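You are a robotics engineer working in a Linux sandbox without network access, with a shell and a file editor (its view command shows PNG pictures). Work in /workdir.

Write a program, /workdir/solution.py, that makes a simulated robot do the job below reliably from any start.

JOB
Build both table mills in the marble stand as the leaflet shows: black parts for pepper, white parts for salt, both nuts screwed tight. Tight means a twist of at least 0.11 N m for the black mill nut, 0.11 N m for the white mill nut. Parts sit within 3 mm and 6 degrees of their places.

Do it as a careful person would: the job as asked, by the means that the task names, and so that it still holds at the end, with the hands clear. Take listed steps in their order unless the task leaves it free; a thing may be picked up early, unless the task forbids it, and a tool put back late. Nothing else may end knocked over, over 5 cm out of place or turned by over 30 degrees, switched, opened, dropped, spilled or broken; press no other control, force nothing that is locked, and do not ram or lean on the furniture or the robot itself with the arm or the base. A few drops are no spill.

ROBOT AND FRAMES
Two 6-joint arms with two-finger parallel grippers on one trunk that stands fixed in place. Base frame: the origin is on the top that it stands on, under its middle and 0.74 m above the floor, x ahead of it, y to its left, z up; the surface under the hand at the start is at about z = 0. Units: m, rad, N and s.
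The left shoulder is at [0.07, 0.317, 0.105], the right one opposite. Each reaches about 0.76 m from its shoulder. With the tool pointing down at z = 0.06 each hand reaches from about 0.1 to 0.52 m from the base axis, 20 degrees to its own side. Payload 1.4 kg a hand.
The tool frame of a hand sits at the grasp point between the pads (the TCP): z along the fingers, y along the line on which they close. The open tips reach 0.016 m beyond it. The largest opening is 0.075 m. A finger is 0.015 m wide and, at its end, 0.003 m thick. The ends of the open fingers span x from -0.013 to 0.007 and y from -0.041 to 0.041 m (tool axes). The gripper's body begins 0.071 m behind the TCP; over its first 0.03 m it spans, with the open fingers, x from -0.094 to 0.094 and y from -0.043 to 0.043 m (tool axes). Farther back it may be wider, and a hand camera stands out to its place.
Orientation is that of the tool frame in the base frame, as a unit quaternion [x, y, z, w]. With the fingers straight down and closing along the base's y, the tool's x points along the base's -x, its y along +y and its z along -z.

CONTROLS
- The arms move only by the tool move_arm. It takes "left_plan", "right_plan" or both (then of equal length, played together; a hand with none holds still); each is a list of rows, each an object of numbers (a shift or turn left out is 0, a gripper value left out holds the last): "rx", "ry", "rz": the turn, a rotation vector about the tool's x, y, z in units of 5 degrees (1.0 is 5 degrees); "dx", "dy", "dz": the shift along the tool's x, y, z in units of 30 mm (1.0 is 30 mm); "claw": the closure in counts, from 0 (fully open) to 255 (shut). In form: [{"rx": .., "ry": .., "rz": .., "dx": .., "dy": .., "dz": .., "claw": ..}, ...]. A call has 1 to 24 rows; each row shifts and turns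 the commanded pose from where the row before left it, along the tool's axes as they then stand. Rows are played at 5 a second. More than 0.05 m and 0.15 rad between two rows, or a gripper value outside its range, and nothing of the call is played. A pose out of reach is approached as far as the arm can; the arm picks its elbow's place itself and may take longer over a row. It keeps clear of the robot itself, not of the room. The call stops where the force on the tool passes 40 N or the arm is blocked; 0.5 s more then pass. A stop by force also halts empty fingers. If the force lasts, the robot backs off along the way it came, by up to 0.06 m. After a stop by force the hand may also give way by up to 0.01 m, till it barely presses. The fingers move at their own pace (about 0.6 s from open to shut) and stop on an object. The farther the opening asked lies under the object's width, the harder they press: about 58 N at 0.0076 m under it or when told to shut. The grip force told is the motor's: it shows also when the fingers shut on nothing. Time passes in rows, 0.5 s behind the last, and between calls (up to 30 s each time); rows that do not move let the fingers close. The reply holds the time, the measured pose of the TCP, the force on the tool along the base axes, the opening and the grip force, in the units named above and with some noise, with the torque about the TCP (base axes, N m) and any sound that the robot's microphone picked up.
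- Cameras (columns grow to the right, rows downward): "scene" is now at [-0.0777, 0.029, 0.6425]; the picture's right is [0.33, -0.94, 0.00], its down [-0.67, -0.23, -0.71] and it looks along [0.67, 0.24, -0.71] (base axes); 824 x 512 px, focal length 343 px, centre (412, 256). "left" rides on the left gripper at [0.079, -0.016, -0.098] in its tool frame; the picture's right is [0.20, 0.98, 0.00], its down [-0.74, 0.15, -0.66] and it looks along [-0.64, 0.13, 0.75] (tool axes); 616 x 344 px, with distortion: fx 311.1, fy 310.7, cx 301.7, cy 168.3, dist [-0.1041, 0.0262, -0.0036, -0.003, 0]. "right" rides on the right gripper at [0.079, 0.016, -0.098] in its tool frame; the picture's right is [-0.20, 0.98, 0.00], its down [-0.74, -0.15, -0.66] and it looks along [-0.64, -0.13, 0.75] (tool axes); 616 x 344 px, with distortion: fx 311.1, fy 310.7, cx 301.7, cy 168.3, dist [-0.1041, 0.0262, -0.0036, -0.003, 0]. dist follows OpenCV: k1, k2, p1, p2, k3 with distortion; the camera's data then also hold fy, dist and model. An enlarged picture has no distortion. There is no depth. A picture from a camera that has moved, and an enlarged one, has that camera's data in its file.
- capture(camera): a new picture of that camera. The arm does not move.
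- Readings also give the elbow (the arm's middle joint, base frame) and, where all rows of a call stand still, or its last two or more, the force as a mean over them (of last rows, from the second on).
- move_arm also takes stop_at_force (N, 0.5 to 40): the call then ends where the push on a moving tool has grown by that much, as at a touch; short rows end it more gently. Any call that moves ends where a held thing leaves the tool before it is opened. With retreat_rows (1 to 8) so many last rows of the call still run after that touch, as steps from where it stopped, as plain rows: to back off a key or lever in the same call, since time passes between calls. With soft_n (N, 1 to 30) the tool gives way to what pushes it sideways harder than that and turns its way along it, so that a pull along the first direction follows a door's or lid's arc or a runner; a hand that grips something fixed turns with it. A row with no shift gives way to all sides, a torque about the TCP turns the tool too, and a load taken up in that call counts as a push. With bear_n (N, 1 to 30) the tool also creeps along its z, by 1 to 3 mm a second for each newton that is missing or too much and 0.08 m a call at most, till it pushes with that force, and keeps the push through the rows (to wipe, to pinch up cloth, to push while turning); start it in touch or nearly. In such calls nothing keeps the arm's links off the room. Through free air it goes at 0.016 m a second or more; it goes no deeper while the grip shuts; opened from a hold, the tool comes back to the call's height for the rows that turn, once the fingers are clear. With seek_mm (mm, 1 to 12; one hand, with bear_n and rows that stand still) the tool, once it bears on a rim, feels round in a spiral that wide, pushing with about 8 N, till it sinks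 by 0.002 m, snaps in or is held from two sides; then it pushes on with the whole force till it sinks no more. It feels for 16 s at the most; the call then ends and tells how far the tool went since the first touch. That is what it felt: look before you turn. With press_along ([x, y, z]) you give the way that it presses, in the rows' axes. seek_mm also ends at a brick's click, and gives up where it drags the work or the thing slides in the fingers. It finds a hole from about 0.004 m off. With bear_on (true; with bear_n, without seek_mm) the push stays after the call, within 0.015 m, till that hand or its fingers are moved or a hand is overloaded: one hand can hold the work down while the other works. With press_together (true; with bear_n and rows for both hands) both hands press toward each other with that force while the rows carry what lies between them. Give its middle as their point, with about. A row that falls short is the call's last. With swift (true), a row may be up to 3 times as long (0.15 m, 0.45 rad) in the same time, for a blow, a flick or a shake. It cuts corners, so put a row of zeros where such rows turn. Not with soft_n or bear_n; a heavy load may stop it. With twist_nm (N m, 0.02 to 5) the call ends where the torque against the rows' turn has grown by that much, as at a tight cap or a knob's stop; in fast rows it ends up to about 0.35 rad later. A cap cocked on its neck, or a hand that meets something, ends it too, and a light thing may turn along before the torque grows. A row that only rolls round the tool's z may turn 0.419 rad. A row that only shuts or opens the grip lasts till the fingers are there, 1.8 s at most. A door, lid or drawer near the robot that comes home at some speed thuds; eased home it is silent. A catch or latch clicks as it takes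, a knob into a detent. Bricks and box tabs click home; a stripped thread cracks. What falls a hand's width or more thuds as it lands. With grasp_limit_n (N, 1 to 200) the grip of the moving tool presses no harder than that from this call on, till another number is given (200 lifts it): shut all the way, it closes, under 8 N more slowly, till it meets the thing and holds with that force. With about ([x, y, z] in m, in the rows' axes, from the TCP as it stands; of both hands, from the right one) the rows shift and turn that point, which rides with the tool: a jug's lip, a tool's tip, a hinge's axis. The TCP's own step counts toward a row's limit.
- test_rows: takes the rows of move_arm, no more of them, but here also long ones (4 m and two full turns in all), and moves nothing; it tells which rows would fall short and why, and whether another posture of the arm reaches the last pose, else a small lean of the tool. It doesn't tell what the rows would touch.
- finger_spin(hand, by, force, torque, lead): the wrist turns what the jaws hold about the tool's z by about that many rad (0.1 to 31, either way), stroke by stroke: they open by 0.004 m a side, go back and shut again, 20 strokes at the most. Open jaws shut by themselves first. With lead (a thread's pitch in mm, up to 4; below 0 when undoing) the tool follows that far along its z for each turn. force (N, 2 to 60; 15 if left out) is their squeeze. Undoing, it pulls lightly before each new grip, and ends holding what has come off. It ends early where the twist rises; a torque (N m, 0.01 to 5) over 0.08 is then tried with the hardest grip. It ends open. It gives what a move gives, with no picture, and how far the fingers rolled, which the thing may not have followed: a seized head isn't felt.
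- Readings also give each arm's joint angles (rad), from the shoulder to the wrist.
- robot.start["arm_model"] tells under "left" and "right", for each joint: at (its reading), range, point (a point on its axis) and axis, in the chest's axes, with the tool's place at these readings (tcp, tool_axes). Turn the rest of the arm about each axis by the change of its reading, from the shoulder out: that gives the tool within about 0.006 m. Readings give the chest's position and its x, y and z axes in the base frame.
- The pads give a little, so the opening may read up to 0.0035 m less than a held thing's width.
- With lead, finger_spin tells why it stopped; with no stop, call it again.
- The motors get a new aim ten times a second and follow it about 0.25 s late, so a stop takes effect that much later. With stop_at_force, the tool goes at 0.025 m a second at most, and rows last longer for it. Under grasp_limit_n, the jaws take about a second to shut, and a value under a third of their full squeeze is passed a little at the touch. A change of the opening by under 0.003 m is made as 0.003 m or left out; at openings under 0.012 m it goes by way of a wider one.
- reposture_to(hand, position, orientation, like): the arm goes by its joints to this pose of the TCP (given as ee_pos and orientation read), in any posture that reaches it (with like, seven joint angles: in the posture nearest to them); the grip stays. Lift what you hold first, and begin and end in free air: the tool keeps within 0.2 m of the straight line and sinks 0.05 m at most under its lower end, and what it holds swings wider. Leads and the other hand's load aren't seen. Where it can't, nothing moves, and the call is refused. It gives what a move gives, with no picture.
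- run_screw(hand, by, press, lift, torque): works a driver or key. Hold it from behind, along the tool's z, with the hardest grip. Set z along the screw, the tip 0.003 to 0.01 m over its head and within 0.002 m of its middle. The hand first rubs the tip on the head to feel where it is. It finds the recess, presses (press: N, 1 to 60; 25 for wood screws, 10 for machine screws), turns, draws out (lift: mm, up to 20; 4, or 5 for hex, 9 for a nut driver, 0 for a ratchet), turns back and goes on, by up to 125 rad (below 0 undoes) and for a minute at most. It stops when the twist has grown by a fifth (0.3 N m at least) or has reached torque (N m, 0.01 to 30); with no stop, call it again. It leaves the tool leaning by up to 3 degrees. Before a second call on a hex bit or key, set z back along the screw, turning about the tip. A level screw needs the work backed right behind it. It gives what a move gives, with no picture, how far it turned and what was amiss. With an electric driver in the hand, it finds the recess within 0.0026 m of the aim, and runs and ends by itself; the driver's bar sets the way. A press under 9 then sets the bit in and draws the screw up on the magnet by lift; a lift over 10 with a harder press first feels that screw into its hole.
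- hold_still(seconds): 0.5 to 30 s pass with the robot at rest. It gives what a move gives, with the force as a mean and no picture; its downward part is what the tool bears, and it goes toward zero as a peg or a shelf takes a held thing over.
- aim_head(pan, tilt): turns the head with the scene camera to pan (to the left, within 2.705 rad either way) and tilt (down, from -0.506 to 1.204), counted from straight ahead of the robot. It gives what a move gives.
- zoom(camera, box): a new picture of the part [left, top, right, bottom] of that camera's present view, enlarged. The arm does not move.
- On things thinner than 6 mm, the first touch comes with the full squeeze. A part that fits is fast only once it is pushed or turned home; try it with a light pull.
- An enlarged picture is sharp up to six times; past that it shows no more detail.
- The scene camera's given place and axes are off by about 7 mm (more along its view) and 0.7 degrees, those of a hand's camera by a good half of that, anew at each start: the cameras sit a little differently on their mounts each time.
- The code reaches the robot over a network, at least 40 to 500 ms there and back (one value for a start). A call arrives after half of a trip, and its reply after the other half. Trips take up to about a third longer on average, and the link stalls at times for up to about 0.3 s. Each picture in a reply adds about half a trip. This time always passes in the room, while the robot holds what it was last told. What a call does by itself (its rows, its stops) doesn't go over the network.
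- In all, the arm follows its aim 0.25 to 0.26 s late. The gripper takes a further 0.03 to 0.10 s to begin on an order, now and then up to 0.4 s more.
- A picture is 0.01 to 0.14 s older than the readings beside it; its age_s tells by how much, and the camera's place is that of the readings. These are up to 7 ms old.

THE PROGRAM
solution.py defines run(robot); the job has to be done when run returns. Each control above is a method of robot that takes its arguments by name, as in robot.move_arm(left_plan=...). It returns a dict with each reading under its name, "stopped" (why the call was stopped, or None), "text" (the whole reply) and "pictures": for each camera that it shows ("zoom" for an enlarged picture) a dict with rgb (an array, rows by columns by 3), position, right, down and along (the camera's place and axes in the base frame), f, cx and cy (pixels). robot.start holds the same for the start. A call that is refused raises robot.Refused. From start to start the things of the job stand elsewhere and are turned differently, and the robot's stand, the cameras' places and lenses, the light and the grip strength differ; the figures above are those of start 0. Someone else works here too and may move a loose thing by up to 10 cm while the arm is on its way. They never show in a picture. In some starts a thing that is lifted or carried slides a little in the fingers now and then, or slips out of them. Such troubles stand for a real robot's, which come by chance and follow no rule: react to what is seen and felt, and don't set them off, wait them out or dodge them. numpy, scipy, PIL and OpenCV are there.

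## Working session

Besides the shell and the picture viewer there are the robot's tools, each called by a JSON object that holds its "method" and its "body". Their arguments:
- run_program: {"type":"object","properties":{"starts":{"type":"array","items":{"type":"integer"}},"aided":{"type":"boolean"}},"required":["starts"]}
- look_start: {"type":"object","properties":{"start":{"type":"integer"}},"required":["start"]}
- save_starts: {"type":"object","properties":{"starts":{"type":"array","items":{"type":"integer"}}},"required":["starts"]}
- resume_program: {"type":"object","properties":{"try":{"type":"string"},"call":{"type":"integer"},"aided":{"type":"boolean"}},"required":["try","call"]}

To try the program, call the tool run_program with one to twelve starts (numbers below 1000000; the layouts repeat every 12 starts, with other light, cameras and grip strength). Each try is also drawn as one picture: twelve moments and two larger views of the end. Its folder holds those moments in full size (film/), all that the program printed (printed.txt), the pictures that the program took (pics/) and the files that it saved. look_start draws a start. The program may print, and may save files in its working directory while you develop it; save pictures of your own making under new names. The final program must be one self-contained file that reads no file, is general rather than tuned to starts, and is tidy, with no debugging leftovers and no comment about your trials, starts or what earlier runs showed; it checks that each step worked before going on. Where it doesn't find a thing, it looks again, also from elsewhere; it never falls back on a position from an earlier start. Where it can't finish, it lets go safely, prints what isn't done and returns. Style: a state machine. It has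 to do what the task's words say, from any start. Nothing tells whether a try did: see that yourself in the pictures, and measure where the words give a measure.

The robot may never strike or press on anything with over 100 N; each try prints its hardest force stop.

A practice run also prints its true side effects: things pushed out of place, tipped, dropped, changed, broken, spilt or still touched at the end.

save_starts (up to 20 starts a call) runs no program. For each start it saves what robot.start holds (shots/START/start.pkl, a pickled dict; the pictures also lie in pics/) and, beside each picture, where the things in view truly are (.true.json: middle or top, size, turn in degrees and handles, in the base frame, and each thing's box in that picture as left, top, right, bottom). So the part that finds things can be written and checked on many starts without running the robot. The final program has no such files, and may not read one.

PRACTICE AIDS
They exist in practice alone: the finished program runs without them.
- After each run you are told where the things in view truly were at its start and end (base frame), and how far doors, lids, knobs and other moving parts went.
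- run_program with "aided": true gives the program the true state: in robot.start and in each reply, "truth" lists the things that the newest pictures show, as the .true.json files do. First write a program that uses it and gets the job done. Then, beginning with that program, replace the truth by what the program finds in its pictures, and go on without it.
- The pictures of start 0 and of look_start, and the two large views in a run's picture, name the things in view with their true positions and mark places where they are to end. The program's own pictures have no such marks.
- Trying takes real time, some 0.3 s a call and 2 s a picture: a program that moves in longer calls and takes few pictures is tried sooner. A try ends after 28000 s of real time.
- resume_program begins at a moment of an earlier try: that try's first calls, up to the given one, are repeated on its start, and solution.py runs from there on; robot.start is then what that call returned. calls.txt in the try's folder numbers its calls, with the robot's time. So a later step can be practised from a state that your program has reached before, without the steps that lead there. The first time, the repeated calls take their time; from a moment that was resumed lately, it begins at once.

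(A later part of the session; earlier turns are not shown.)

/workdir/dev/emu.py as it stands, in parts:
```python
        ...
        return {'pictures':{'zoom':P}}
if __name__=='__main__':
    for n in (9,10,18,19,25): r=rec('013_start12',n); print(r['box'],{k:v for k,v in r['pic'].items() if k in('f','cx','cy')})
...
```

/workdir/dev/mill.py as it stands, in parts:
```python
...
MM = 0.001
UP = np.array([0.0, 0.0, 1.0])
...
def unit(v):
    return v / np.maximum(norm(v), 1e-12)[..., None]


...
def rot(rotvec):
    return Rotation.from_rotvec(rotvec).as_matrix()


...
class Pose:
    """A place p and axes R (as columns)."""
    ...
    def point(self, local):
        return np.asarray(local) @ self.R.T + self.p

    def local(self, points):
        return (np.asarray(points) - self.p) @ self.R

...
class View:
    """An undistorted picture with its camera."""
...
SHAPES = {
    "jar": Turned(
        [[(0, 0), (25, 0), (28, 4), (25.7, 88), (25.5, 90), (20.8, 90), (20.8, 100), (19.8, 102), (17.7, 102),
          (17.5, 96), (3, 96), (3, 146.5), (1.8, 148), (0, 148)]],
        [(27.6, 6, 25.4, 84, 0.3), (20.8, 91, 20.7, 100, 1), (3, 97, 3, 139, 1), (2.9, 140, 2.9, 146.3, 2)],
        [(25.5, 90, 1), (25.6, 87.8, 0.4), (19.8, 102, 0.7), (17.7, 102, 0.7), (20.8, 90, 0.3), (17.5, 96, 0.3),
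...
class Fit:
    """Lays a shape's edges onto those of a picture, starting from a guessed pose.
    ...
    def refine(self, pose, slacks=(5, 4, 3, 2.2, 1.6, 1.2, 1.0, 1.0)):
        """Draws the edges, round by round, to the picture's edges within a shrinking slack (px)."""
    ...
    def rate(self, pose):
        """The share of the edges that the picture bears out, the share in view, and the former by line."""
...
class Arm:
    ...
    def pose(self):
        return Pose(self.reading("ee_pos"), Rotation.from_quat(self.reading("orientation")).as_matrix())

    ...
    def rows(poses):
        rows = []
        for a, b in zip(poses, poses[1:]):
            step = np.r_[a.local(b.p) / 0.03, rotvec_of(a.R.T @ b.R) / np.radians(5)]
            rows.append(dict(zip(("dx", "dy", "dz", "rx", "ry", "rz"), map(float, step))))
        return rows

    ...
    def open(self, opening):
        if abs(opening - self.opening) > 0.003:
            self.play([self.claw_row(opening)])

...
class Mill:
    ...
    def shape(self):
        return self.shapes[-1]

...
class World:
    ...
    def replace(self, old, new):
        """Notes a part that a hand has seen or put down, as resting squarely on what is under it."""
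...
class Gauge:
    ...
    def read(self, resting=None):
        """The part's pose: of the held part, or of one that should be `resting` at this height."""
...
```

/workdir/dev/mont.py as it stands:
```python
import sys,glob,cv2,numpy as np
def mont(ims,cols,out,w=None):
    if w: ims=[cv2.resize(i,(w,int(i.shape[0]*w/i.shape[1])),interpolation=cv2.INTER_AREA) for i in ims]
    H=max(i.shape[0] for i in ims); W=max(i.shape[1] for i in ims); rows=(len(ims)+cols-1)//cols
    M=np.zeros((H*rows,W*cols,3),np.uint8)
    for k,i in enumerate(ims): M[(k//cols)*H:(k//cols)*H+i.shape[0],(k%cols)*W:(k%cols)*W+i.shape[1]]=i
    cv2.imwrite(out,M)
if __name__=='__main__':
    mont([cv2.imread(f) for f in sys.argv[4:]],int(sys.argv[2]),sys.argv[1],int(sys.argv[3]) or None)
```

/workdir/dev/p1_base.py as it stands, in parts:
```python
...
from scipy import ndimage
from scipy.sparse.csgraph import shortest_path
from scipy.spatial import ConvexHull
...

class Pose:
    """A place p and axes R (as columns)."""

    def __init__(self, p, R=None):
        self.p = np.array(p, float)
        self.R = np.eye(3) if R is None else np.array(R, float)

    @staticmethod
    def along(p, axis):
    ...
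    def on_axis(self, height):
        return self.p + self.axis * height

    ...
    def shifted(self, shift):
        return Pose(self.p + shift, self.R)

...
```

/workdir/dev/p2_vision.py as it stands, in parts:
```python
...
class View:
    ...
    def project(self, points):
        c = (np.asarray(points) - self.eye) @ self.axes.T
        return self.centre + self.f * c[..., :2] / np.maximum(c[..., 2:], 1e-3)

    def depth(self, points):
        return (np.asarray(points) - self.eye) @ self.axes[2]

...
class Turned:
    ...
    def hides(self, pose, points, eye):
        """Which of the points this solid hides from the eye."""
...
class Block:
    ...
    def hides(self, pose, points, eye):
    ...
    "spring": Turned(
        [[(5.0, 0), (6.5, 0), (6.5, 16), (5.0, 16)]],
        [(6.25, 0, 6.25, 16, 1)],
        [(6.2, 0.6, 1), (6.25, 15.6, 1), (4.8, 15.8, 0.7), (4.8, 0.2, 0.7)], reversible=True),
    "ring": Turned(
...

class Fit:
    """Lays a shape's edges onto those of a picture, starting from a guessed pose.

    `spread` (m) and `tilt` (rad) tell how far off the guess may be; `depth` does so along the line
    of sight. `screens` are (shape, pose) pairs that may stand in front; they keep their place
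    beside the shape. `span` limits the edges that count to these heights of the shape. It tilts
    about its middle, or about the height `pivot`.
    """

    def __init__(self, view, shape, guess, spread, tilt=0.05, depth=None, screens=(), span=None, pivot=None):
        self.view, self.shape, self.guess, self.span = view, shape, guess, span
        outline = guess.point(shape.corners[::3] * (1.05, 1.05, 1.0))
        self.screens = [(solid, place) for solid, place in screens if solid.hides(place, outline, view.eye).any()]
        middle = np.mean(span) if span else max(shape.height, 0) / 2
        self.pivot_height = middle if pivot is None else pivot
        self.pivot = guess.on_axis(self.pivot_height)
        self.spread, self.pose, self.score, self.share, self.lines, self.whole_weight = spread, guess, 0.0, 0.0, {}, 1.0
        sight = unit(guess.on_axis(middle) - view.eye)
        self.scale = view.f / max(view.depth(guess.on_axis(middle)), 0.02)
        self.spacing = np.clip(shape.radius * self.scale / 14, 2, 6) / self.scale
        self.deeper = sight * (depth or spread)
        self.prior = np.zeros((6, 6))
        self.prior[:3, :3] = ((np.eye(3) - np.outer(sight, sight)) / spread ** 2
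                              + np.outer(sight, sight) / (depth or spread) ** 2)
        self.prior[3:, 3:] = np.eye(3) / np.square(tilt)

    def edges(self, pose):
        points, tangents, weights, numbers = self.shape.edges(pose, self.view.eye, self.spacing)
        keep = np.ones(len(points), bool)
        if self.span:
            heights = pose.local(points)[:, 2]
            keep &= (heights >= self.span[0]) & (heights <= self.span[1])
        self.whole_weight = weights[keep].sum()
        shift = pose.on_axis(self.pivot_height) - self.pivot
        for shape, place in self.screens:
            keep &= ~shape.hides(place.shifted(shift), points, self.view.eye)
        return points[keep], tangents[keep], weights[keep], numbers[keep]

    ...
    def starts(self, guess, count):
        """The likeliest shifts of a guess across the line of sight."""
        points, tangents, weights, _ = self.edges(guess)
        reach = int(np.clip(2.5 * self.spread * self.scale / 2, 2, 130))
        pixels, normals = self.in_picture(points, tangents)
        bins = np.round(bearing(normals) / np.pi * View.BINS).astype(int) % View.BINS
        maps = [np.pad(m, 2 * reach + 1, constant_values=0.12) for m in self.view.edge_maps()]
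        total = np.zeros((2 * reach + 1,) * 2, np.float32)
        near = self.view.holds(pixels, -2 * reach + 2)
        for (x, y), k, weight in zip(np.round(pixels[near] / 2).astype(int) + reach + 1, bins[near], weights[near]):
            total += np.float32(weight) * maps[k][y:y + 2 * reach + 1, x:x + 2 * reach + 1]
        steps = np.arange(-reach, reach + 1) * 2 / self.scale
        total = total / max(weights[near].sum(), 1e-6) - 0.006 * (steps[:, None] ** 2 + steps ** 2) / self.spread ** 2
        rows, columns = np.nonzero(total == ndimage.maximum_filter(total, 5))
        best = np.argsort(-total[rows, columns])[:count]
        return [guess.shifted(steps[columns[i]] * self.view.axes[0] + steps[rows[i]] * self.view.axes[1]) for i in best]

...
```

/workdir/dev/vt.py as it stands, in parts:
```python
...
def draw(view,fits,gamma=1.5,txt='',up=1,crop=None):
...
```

View /tmp/a.png

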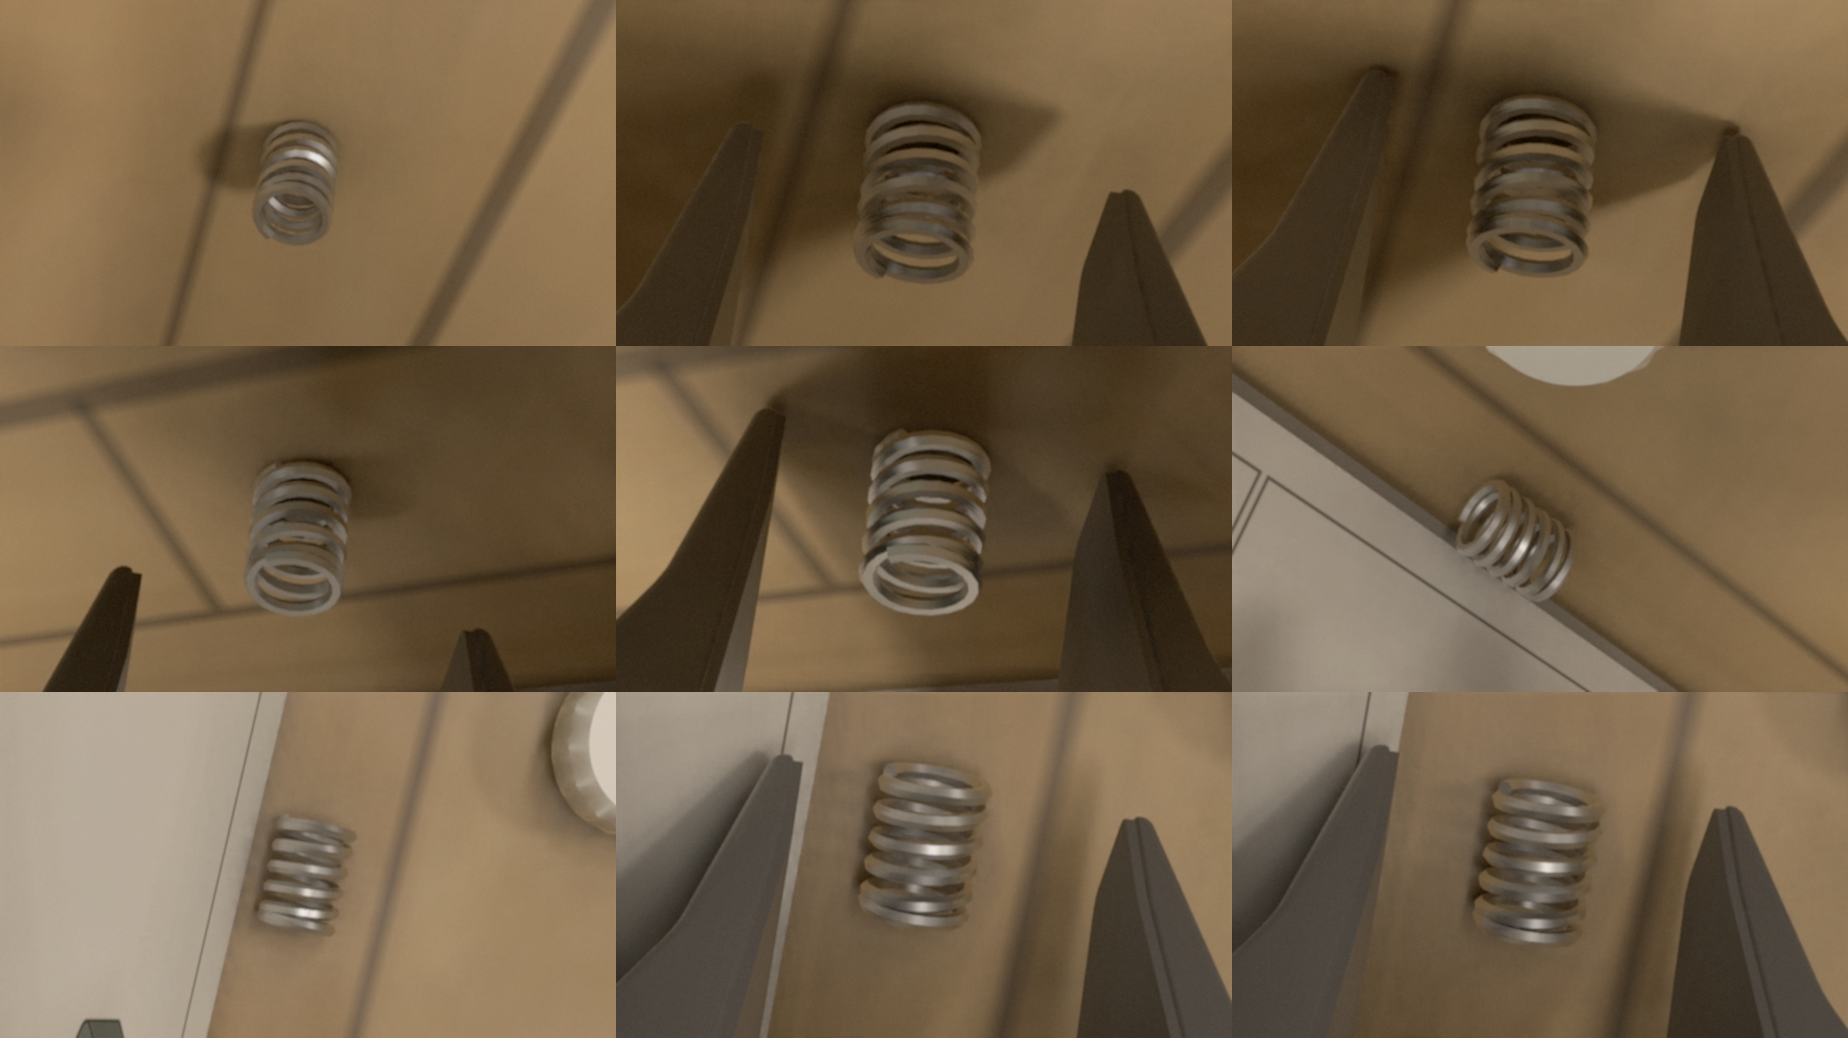

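```bash
cd /workdir/dev; cat > t10.py <<'EOF'
import pickle,glob,cv2,numpy as np,sys
from mont import mont
ims=[]
for n,cx,cy in((552,305,185),(672,310,175),(700,282,192),(777,305,150),(781,305,170),(779,305,165)):
    r=pickle.load(open(sorted(glob.glob(f'/workdir/runs/014*/ov/{int(n):04d}_*.pkl'))[0],'rb'))
    im=(255*(r['rgb'][:,:,::-1]/255.)**(1/1.5)).astype(np.uint8)[cy-105:cy+105,cx-90:cx+90]
    ims.append(cv2.resize(im,None,fx=3,fy=3,interpolation=cv2.INTER_CUBIC))
    print(n,r['f'],[o for o in r['truth'] if 'spring' in o['name']])
mont(ims,3,'/tmp/a.png')
EOF
python t10.py
```

```text
552 1274.1 [{'name': 'mill spring', 'centre': [0.138, 0.457, 0.008], 'size': [0.013, 0.013, 0.016], 'yaw': 65.0, 'tilt': 0, 'foot_top_z': [0.0, 0.016]}, {'name': 'mill spring', 'centre': [0.487, 0.372, 0.008], 'size': [0.013, 0.013, 0.016], 'yaw': -167.0, 'tilt': 0, 'foot_top_z': [0.0, 0.016]}]
672 1273.3 [{'name': 'mill spring', 'centre': [0.524, 0.244, 0.006], 'size': [0.013, 0.013, 0.016], 'yaw': 0.0, 'tilt': 90, 'foot_top_z': [-0.002, 0.014]}, {'name': 'mill spring', 'centre': [0.487, 0.372, 0.008], 'size': [0.013, 0.013, 0.016], 'yaw': -167.0, 'tilt': 0, 'foot_top_z': [0.0, 0.016]}]
700 1273.1 [{'name': 'mill spring', 'centre': [0.524, 0.244, 0.006], 'size': [0.013, 0.013, 0.016], 'yaw': 0.0, 'tilt': 90, 'foot_top_z': [-0.002, 0.014]}, {'name': 'mill spring', 'centre': [0.374, 0.344, 0.116], 'size': [0.013, 0.013, 0.016], 'yaw': -110.0, 'tilt': 0, 'foot_top_z': [0.108, 0.124]}]
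777 1315.7 [{'name': 'mill spring', 'centre': [0.524, 0.244, 0.006], 'size': [0.013, 0.013, 0.016], 'yaw': 0.0, 'tilt': 90, 'foot_top_z': [-0.002, 0.014]}, {'name': 'mill spring', 'centre': [0.374, 0.344, 0.116], 'size': [0.013, 0.013, 0.016], 'yaw': -110.0, 'tilt': 0, 'foot_top_z': [0.108, 0.124]}]
781 1292.6 [{'name': 'mill spring', 'centre': [0.524, 0.244, 0.006], 'size': [0.013, 0.013, 0.016], 'yaw': 0.0, 'tilt': 90, 'foot_top_z': [-0.002, 0.014]}, {'name': 'mill spring', 'centre': [0.374, 0.344, 0.116], 'size': [0.013, 0.013, 0.016], 'yaw': -110.0, 'tilt': 0, 'foot_top_z': [0.108, 0.124]}]
779 1298.3 [{'name': 'mill spring', 'centre': [0.524, 0.244, 0.006], 'size': [0.013, 0.013, 0.016], 'yaw': 0.0, 'tilt': 90, 'foot_top_z': [-0.002, 0.014]}, {'name': 'mill spring', 'centre': [0.374, 0.344, 0.116], 'size': [0.013, 0.013, 0.016], 'yaw': -110.0, 'tilt': 0, 'foot_top_z': [0.108, 0.124]}]
```

View /tmp/a.png

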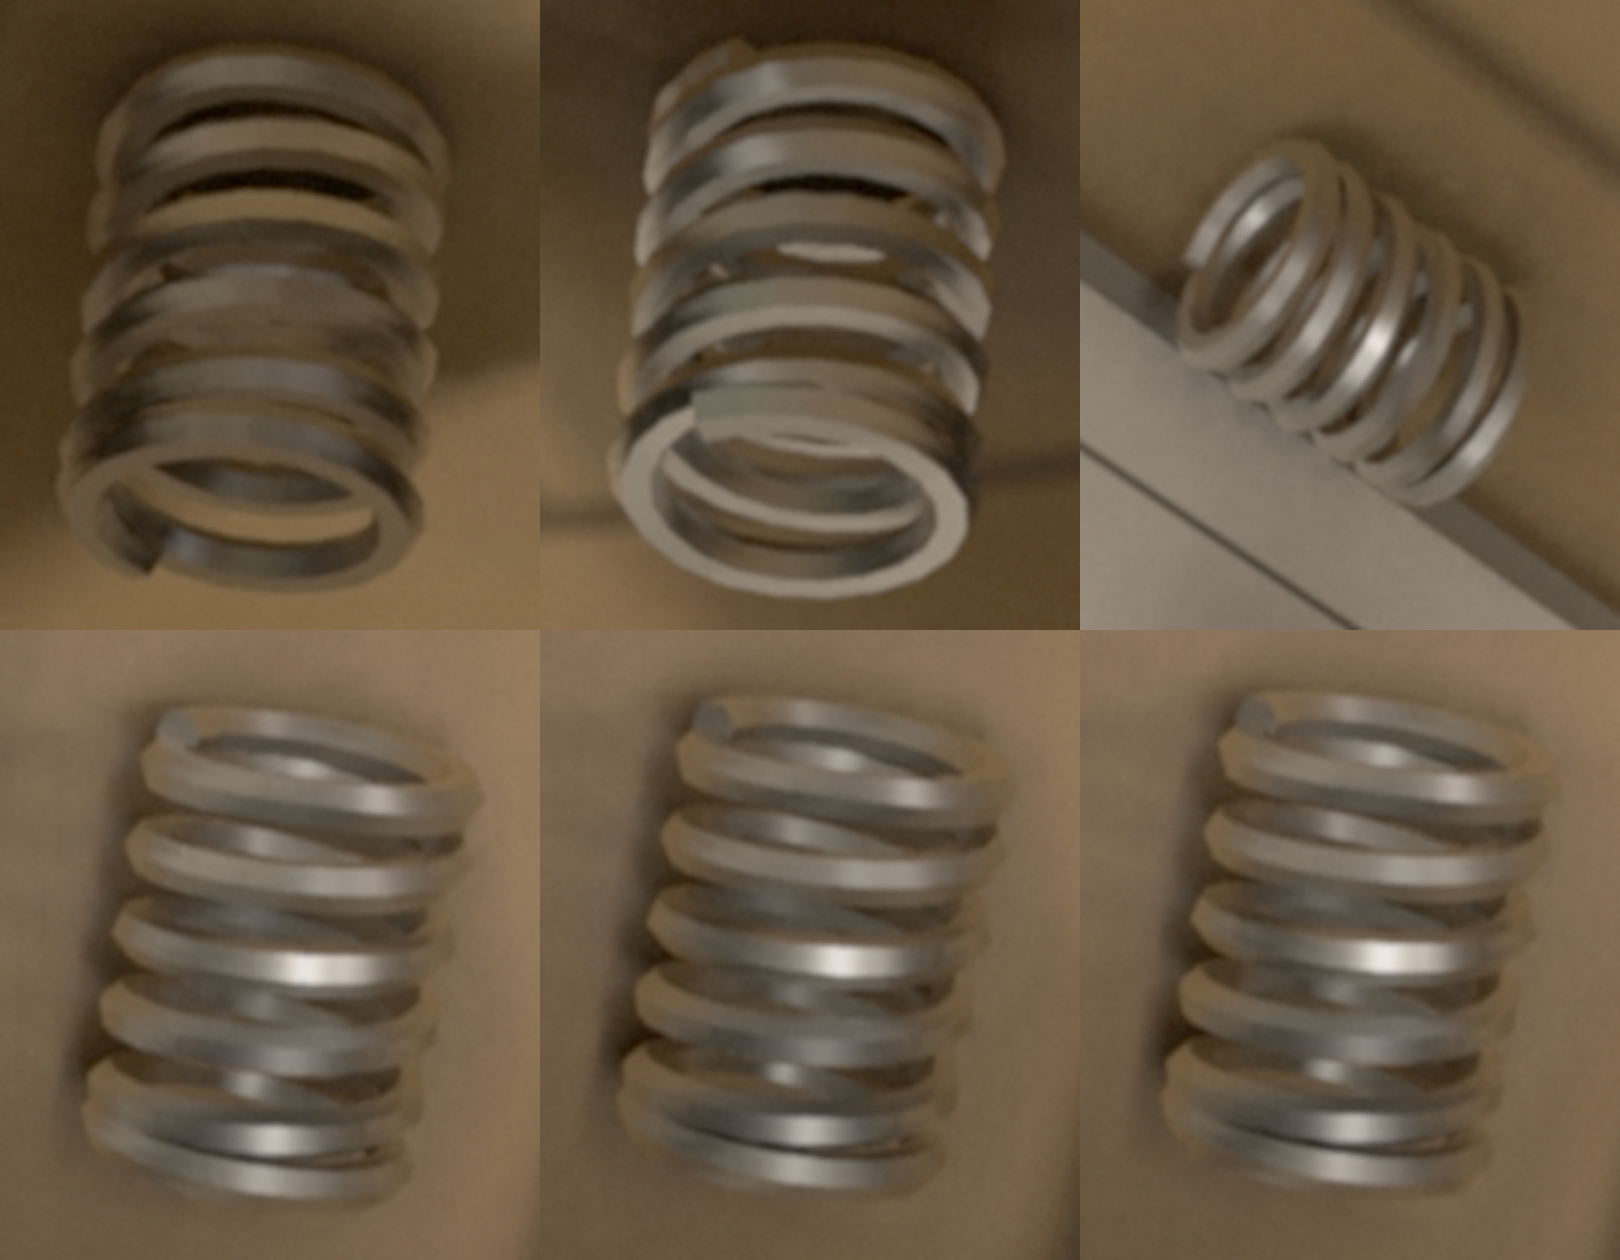

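```bash
cd /workdir/dev; cat > t11.py <<'EOF'
from vt import *
import sys
def load(run,n,k=0):
    r=pickle.load(open(sorted(glob.glob(f'/workdir/runs/{run}*/ov/{n:04d}_*.pkl'))[k],'rb'))
    v=View(dict(rgb=r['rgb'],position=r['eye'],right=r['axes'][0],down=r['axes'][1],along=r['axes'][2],f=r['f'],cx=r['centre'][0]+.5,cy=r['centre'][1]+.5))
    return v,[p and (Pose(p[0],p[1]),Pose(p[2],p[3])) for p in r['poses']],r
class Coil(Turned):
    def __init__(s,N=6,e=.75,w0=1.5,a=.8,R=5.7,H=16):
        S=SHAPES['spring']; super().__init__(S.section,S.walls,S.rims)
        t=np.linspace(0,N,int(N*28)); z=np.interp(t,[0,e,N-e,N],[a,a+e*w0,H-a-e*w0,H-a])
        s.core=np.c_[R*np.cos(2*np.pi*t),R*np.sin(2*np.pi*t),z]*MM; s.run=unit(np.gradient(s.core,axis=0)); s.wire=a*MM
    def edges(s,pose,eye,spacing):
        eye=pose.local(eye); sight=unit(s.core.mean(axis=0)-eye)
        out=unit(np.cross(s.run,s.core-eye))*s.wire
        P=np.vstack([s.core+out,s.core-out]); T=np.vstack([s.run,s.run])
        def flat(p): d=(p-eye)@sight; return (p-eye)/d[:,None],d
        (a,da),(b,db)=flat(P),flat(s.core)
        hid=((cdist(a,b)*db<1.1*s.wire)&(db<da[:,None]-2*s.wire)).any(axis=1)
        k=~hid
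        return pose.point(P[k]),T[k]@pose.R.T,np.ones(k.sum()),np.zeros(k.sum(),int)
if __name__=='__main__':
    D=[load('014',n) for n in(546,550,552,668,672,700,771,777,781)]
    def fit(c,v,g,phases):
        best=None
        for ph in phases:
            gg=g*Pose((0,0,0),rot(UP*ph)); f=Fit(v,c,gg,.003,.1,.008)
            a=gg.axis; f.prior[3:,3:]=(np.eye(3)-np.outer(a,a))/.1**2+np.outer(a,a)/1
            f.pose=f.refine(gg,(4,3,2.2,1.6,1.6,1.2,1,1,1)); f.score=f.rate(f.pose)[0]
            if best is None or f.score>best.score: best=f
        return best
    P=dict(N=6,e=.75,w0=1.5,a=.8,R=5.7)
    def ev(P,G,ph):
        F=[fit(Coil(**P),d[0],g,ph) for d,g in zip(D,G)]; return np.mean([f.score for f in F]),F
    G=[d[1][0][1] for d in D]; allp=np.arange(0,6.28,.7)
    for N in(5.5,6,6.25,6.5):
      for e in (.5,1):
        t=time.time(); s,F=ev(dict(P,N=N,e=e),G,allp); print(N,e,round(s,3),np.array([f.score for f in F]),time.time()-t)
        if s>P.get('_',0) and 0: pass
        if (N,e)==(6,1): mont([draw(d[0],[f],up=2,crop=220) for d,f in zip(D,F)],5,'/tmp/a.png')
EOF
python t11.py
```

```text
5.5 0.5 0.615 [0.65 0.58 0.53 0.7  0.67 0.65 0.64 0.58 0.55] 1.6817247867584229
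5.5 1 0.605 [0.65 0.58 0.56 0.67 0.68 0.64 0.63 0.51 0.51] 1.7324984073638916
6 0.5 0.57 [0.67 0.53 0.55 0.64 0.6  0.6  0.57 0.5  0.48] 1.794403076171875
6 1 0.602 [0.66 0.58 0.56 0.65 0.65 0.61 0.59 0.56 0.56] 1.8667097091674805
6.25 0.5 0.583 [0.7  0.56 0.56 0.66 0.63 0.61 0.55 0.5  0.48] 1.6986637115478516
6.25 1 0.578 [0.65 0.56 0.56 0.63 0.65 0.59 0.56 0.5  0.51] 1.7327613830566406
6.5 0.5 0.578 [0.71 0.56 0.54 0.66 0.62 0.62 0.52 0.49 0.49] 1.661158800125122
6.5 1 0.571 [0.65 0.54 0.55 0.66 0.62 0.58 0.53 0.51 0.49] 1.7098932266235352
```

View /tmp/a.png

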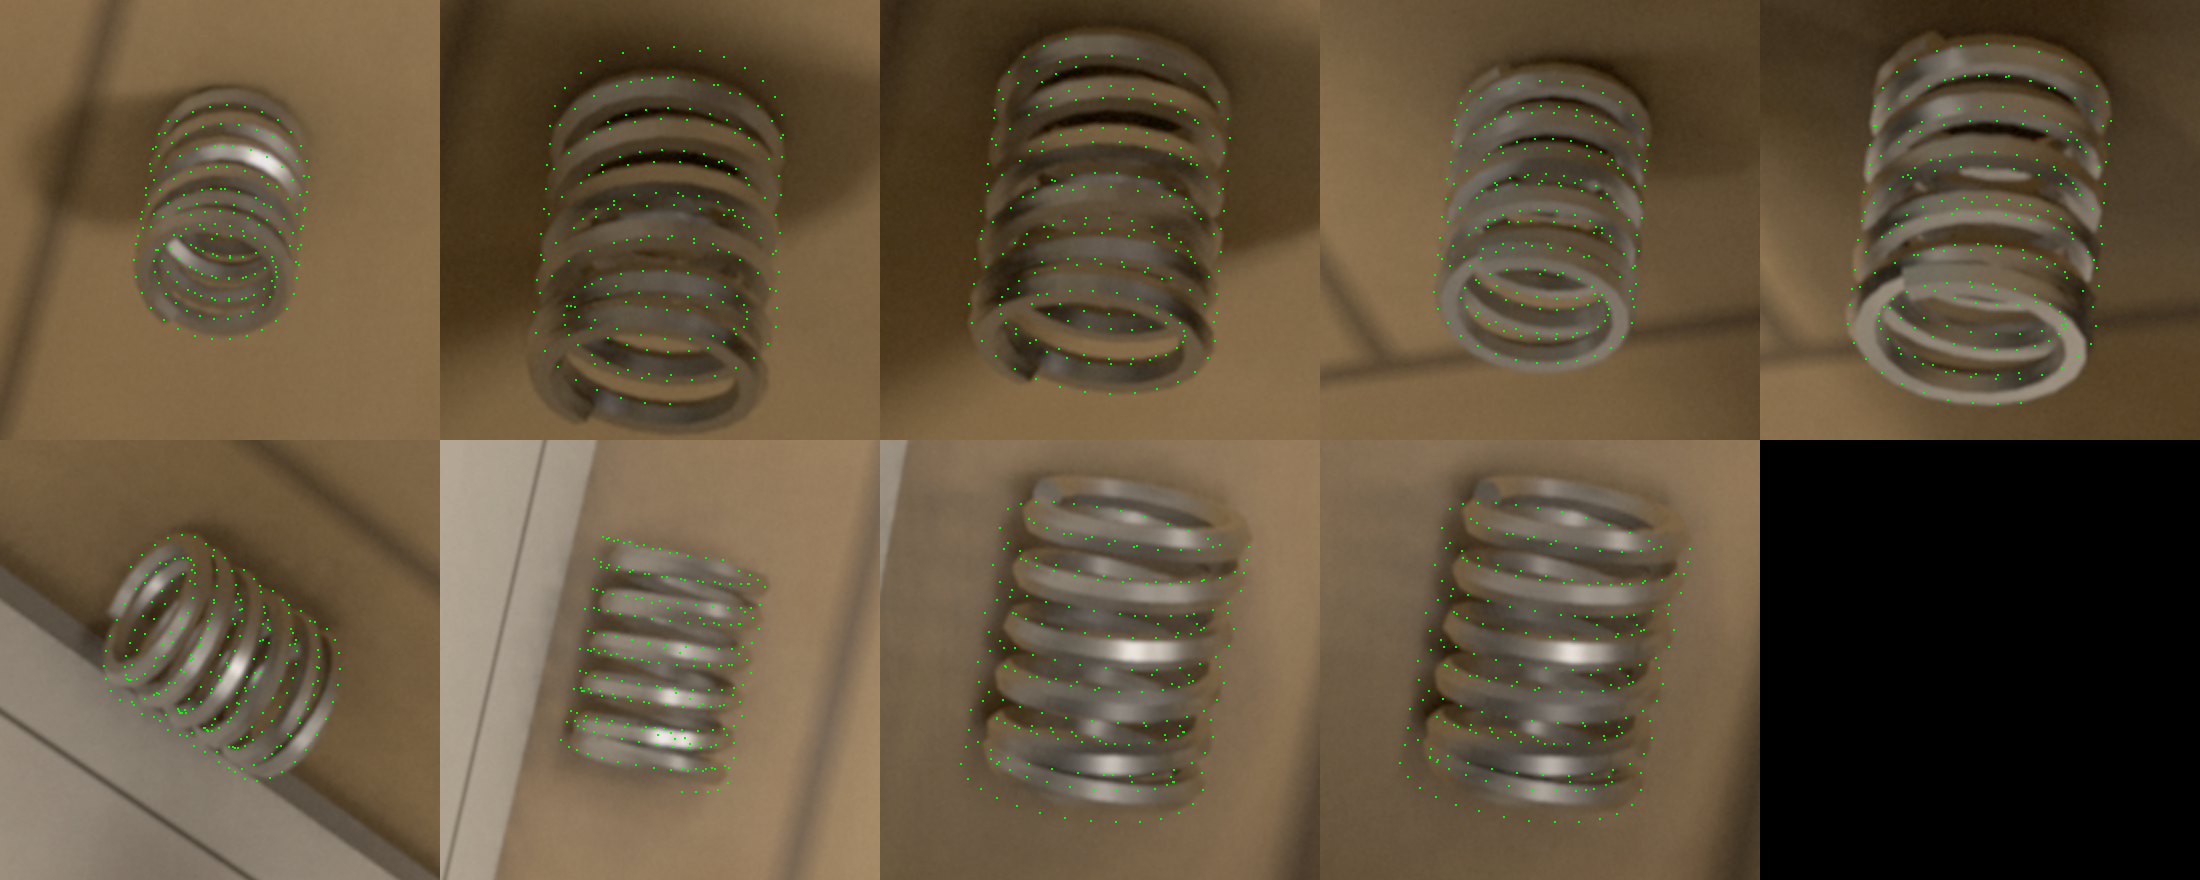

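```bash
cd /workdir/dev; python - <<'EOF'
import re
def sub(f,a,b,n=1):
    s=open(f).read(); assert s.count(a)>=1,(f,a); open(f,'w').write(s.replace(a,b) if n==0 else s.replace(a,b,n))
sub('p1_base.py','''class Pose:''','''def lopsided(way, along, across):
    """An ellipsoid, as a matrix, that reaches `along` this way and `across` all others."""
    return across * np.eye(3) + (along - across) * np.outer(unit(way), unit(way))


class Pose:''')
s=open('p2_vision.py').read()
a=s.index('class Fit:'); b=s.index('    def edges(self, pose):\n        points, tangents, weights, numbers = self.shape.edges')
s=s[:a]+'''class Fit:
    """Lays a shape's edges onto those of a picture, starting from a guessed pose.

    `spread` (m) and `tilt` (rad) tell how far off the guess may be: each is one size, one for each
    base axis, or an ellipsoid. `screens` are (shape, pose) pairs that may stand in front; they keep
    their place beside the shape. `span` limits the edges that count to these heights of the shape.
    It tilts about its middle, or about the height `pivot`.
    """

    def __init__(self, view, shape, guess, spread, tilt=0.05, screens=(), span=None, pivot=None):
        self.view, self.shape, self.guess, self.span = view, shape, guess, span
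        outline = guess.point(shape.corners[::3] * (1.05, 1.05, 1.0))
        self.screens = [(solid, place) for solid, place in screens if solid.hides(place, outline, view.eye).any()]
        height = np.mean(span) if span else max(shape.height, 0) / 2
        self.pivot_height = height if pivot is None else pivot
        self.pivot, middle = guess.on_axis(self.pivot_height), guess.on_axis(height)
        self.pose, self.score, self.share, self.whole_weight = guess, 0.0, 0.0, 1.0
        self.scale = view.f / max(view.depth(middle), 0.02)
        self.spacing = np.clip(shape.radius * self.scale / 14, 2, 6) / self.scale
        spread, tilt = (size if np.ndim(size) == 2 else np.eye(3) * size for size in (spread, tilt))
        self.prior = np.linalg.inv(block_diag(spread @ spread, tilt @ tilt))
        sight = unit(middle - view.eye)
        self.deeper = sight / np.sqrt(sight @ self.prior[:3, :3] @ sight)
        to_pixels = self.scale * (view.axes[:2] - np.outer((view.project(middle) - view.centre) / view.f, view.axes[2]))
        self.scatter = to_pixels @ spread @ spread @ to_pixels.T
        self.from_pixels = spread @ spread @ to_pixels.T @ np.linalg.inv(self.scatter)

'''+s[b:]
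s=s.replace('''        reach = int(np.clip(2.5 * self.spread * self.scale / 2, 2, 130))''','''        reach = int(np.clip(1.25 * np.sqrt(self.scatter.diagonal().max()), 2, 130))''')
s=s.replace('''        steps = np.arange(-reach, reach + 1) * 2 / self.scale
        total = total / max(weights[near].sum(), 1e-6) - 0.006 * (steps[:, None] ** 2 + steps ** 2) / self.spread ** 2
''','''        shifts = 2.0 * np.stack(np.meshgrid(*[np.arange(-reach, reach + 1)] * 2), axis=-1)
        total = total / max(weights[near].sum(), 1e-6) - 0.006 * np.sum(shifts @ np.linalg.inv(self.scatter) * shifts, axis=-1)
''')
s=s.replace('''        return [guess.shifted(steps[columns[i]] * self.view.axes[0] + steps[rows[i]] * self.view.axes[1]) for i in best]''','''        return [guess.shifted(self.from_pixels @ shifts[rows[i], columns[i]]) for i in best]''')
s=s.replace('''        [[(5.0, 0), (6.5, 0), (6.5, 16), (5.0, 16)]],
        [(6.25, 0, 6.25, 16, 1)],
        [(6.2, 0.6, 1), (6.25, 15.6, 1), (4.8, 15.8, 0.7), (4.8, 0.2, 0.7)], reversible=True),''','''        [[(4.9, 0), (6.4, 0), (6.4, 16), (4.9, 16)]],
        [(6.25, 1, 6.25, 15, 1)],
        [(6.25, 0.5, 1), (6.25, 15.5, 1), (4.8, 15.8, 0.7), (4.8, 0.2, 0.7)], reversible=True),''')
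open('p2_vision.py','w').write(s)
sub('p1_base.py','from scipy.sparse.csgraph','from scipy.linalg import block_diag\nfrom scipy.sparse.csgraph')
EOF
grep -n "Fit(" p[3-9]*.py
```

```text
p3_arm.py:135:        fit = Fit(view, PLATES, self.error, 0.014, (0.03, 0.012, 0.025), 0.018, pivot=view.eye[2]).run(6)
p3_arm.py:168:        fit = Fit(self.look(pose.point(vec(0, 0, -0.005)), 0.045), fingertips(self.arm.opening), pose, 0.005, 0.005).run(2)
p3_arm.py:280:        near, wide = (Fit(view, shape, guess, spread, tilt, screens=self.fingers()) for spread, tilt in ((0.002, 0.04), (0.007, 0.2)))
p5_survey.py:125:        fit = Fit(top, STAND, guess, 0.008, tilt=(0.002, 0.002, 0.06), depth=0.0003, screens=mills + arms).run()
p5_survey.py:152:        fit = Fit(view, BOARD, guess, 0.004, tilt=(0.003, 0.003, 0.04), depth=0.001).run()
p5_survey.py:194:                fit = Fit(self.view, SHAPES[kind], guess, 0.002 + 0.0006 * self.size, tilt, 0.001 + 0.2 * slack, screens)
p8_pick.py:76:        return Fit(view, shape, guess, spread, tilt, screens=arm.fingers() + list(others)).run()
p8_pick.py:82:        first = Fit(view, thing.shape, thing.pose, 0.014, 0.07, screens=screens).run(4)
p8_pick.py:86:        fits = [(thing.kind, Fit(view, thing.shape, first.pose, 0.003, 0.04, screens=screens).run())]
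p8_pick.py:93:                    fits.append((kind, Fit(view, SHAPES[kind], guess, 0.004, vec(0.07, 0.07, 0.2), 0.012, screens).run(1)))
p9_fit.py:39:            fit = Fit(view, self.base, place, spread, tilt, screens=screens, span=self.span).run()
p9_fit.py:51:        fit = Fit(view, self.part, guess, 0.008 if unsure else 0.002, 0.12 if unsure else 0.03, screens=screens).run()
p9_job.py:95:            fit = Fit(view, mill.shape, Pose(mill.well), 0.005, 0.05, screens=[(STAND, self.world.stand)]).run()
```

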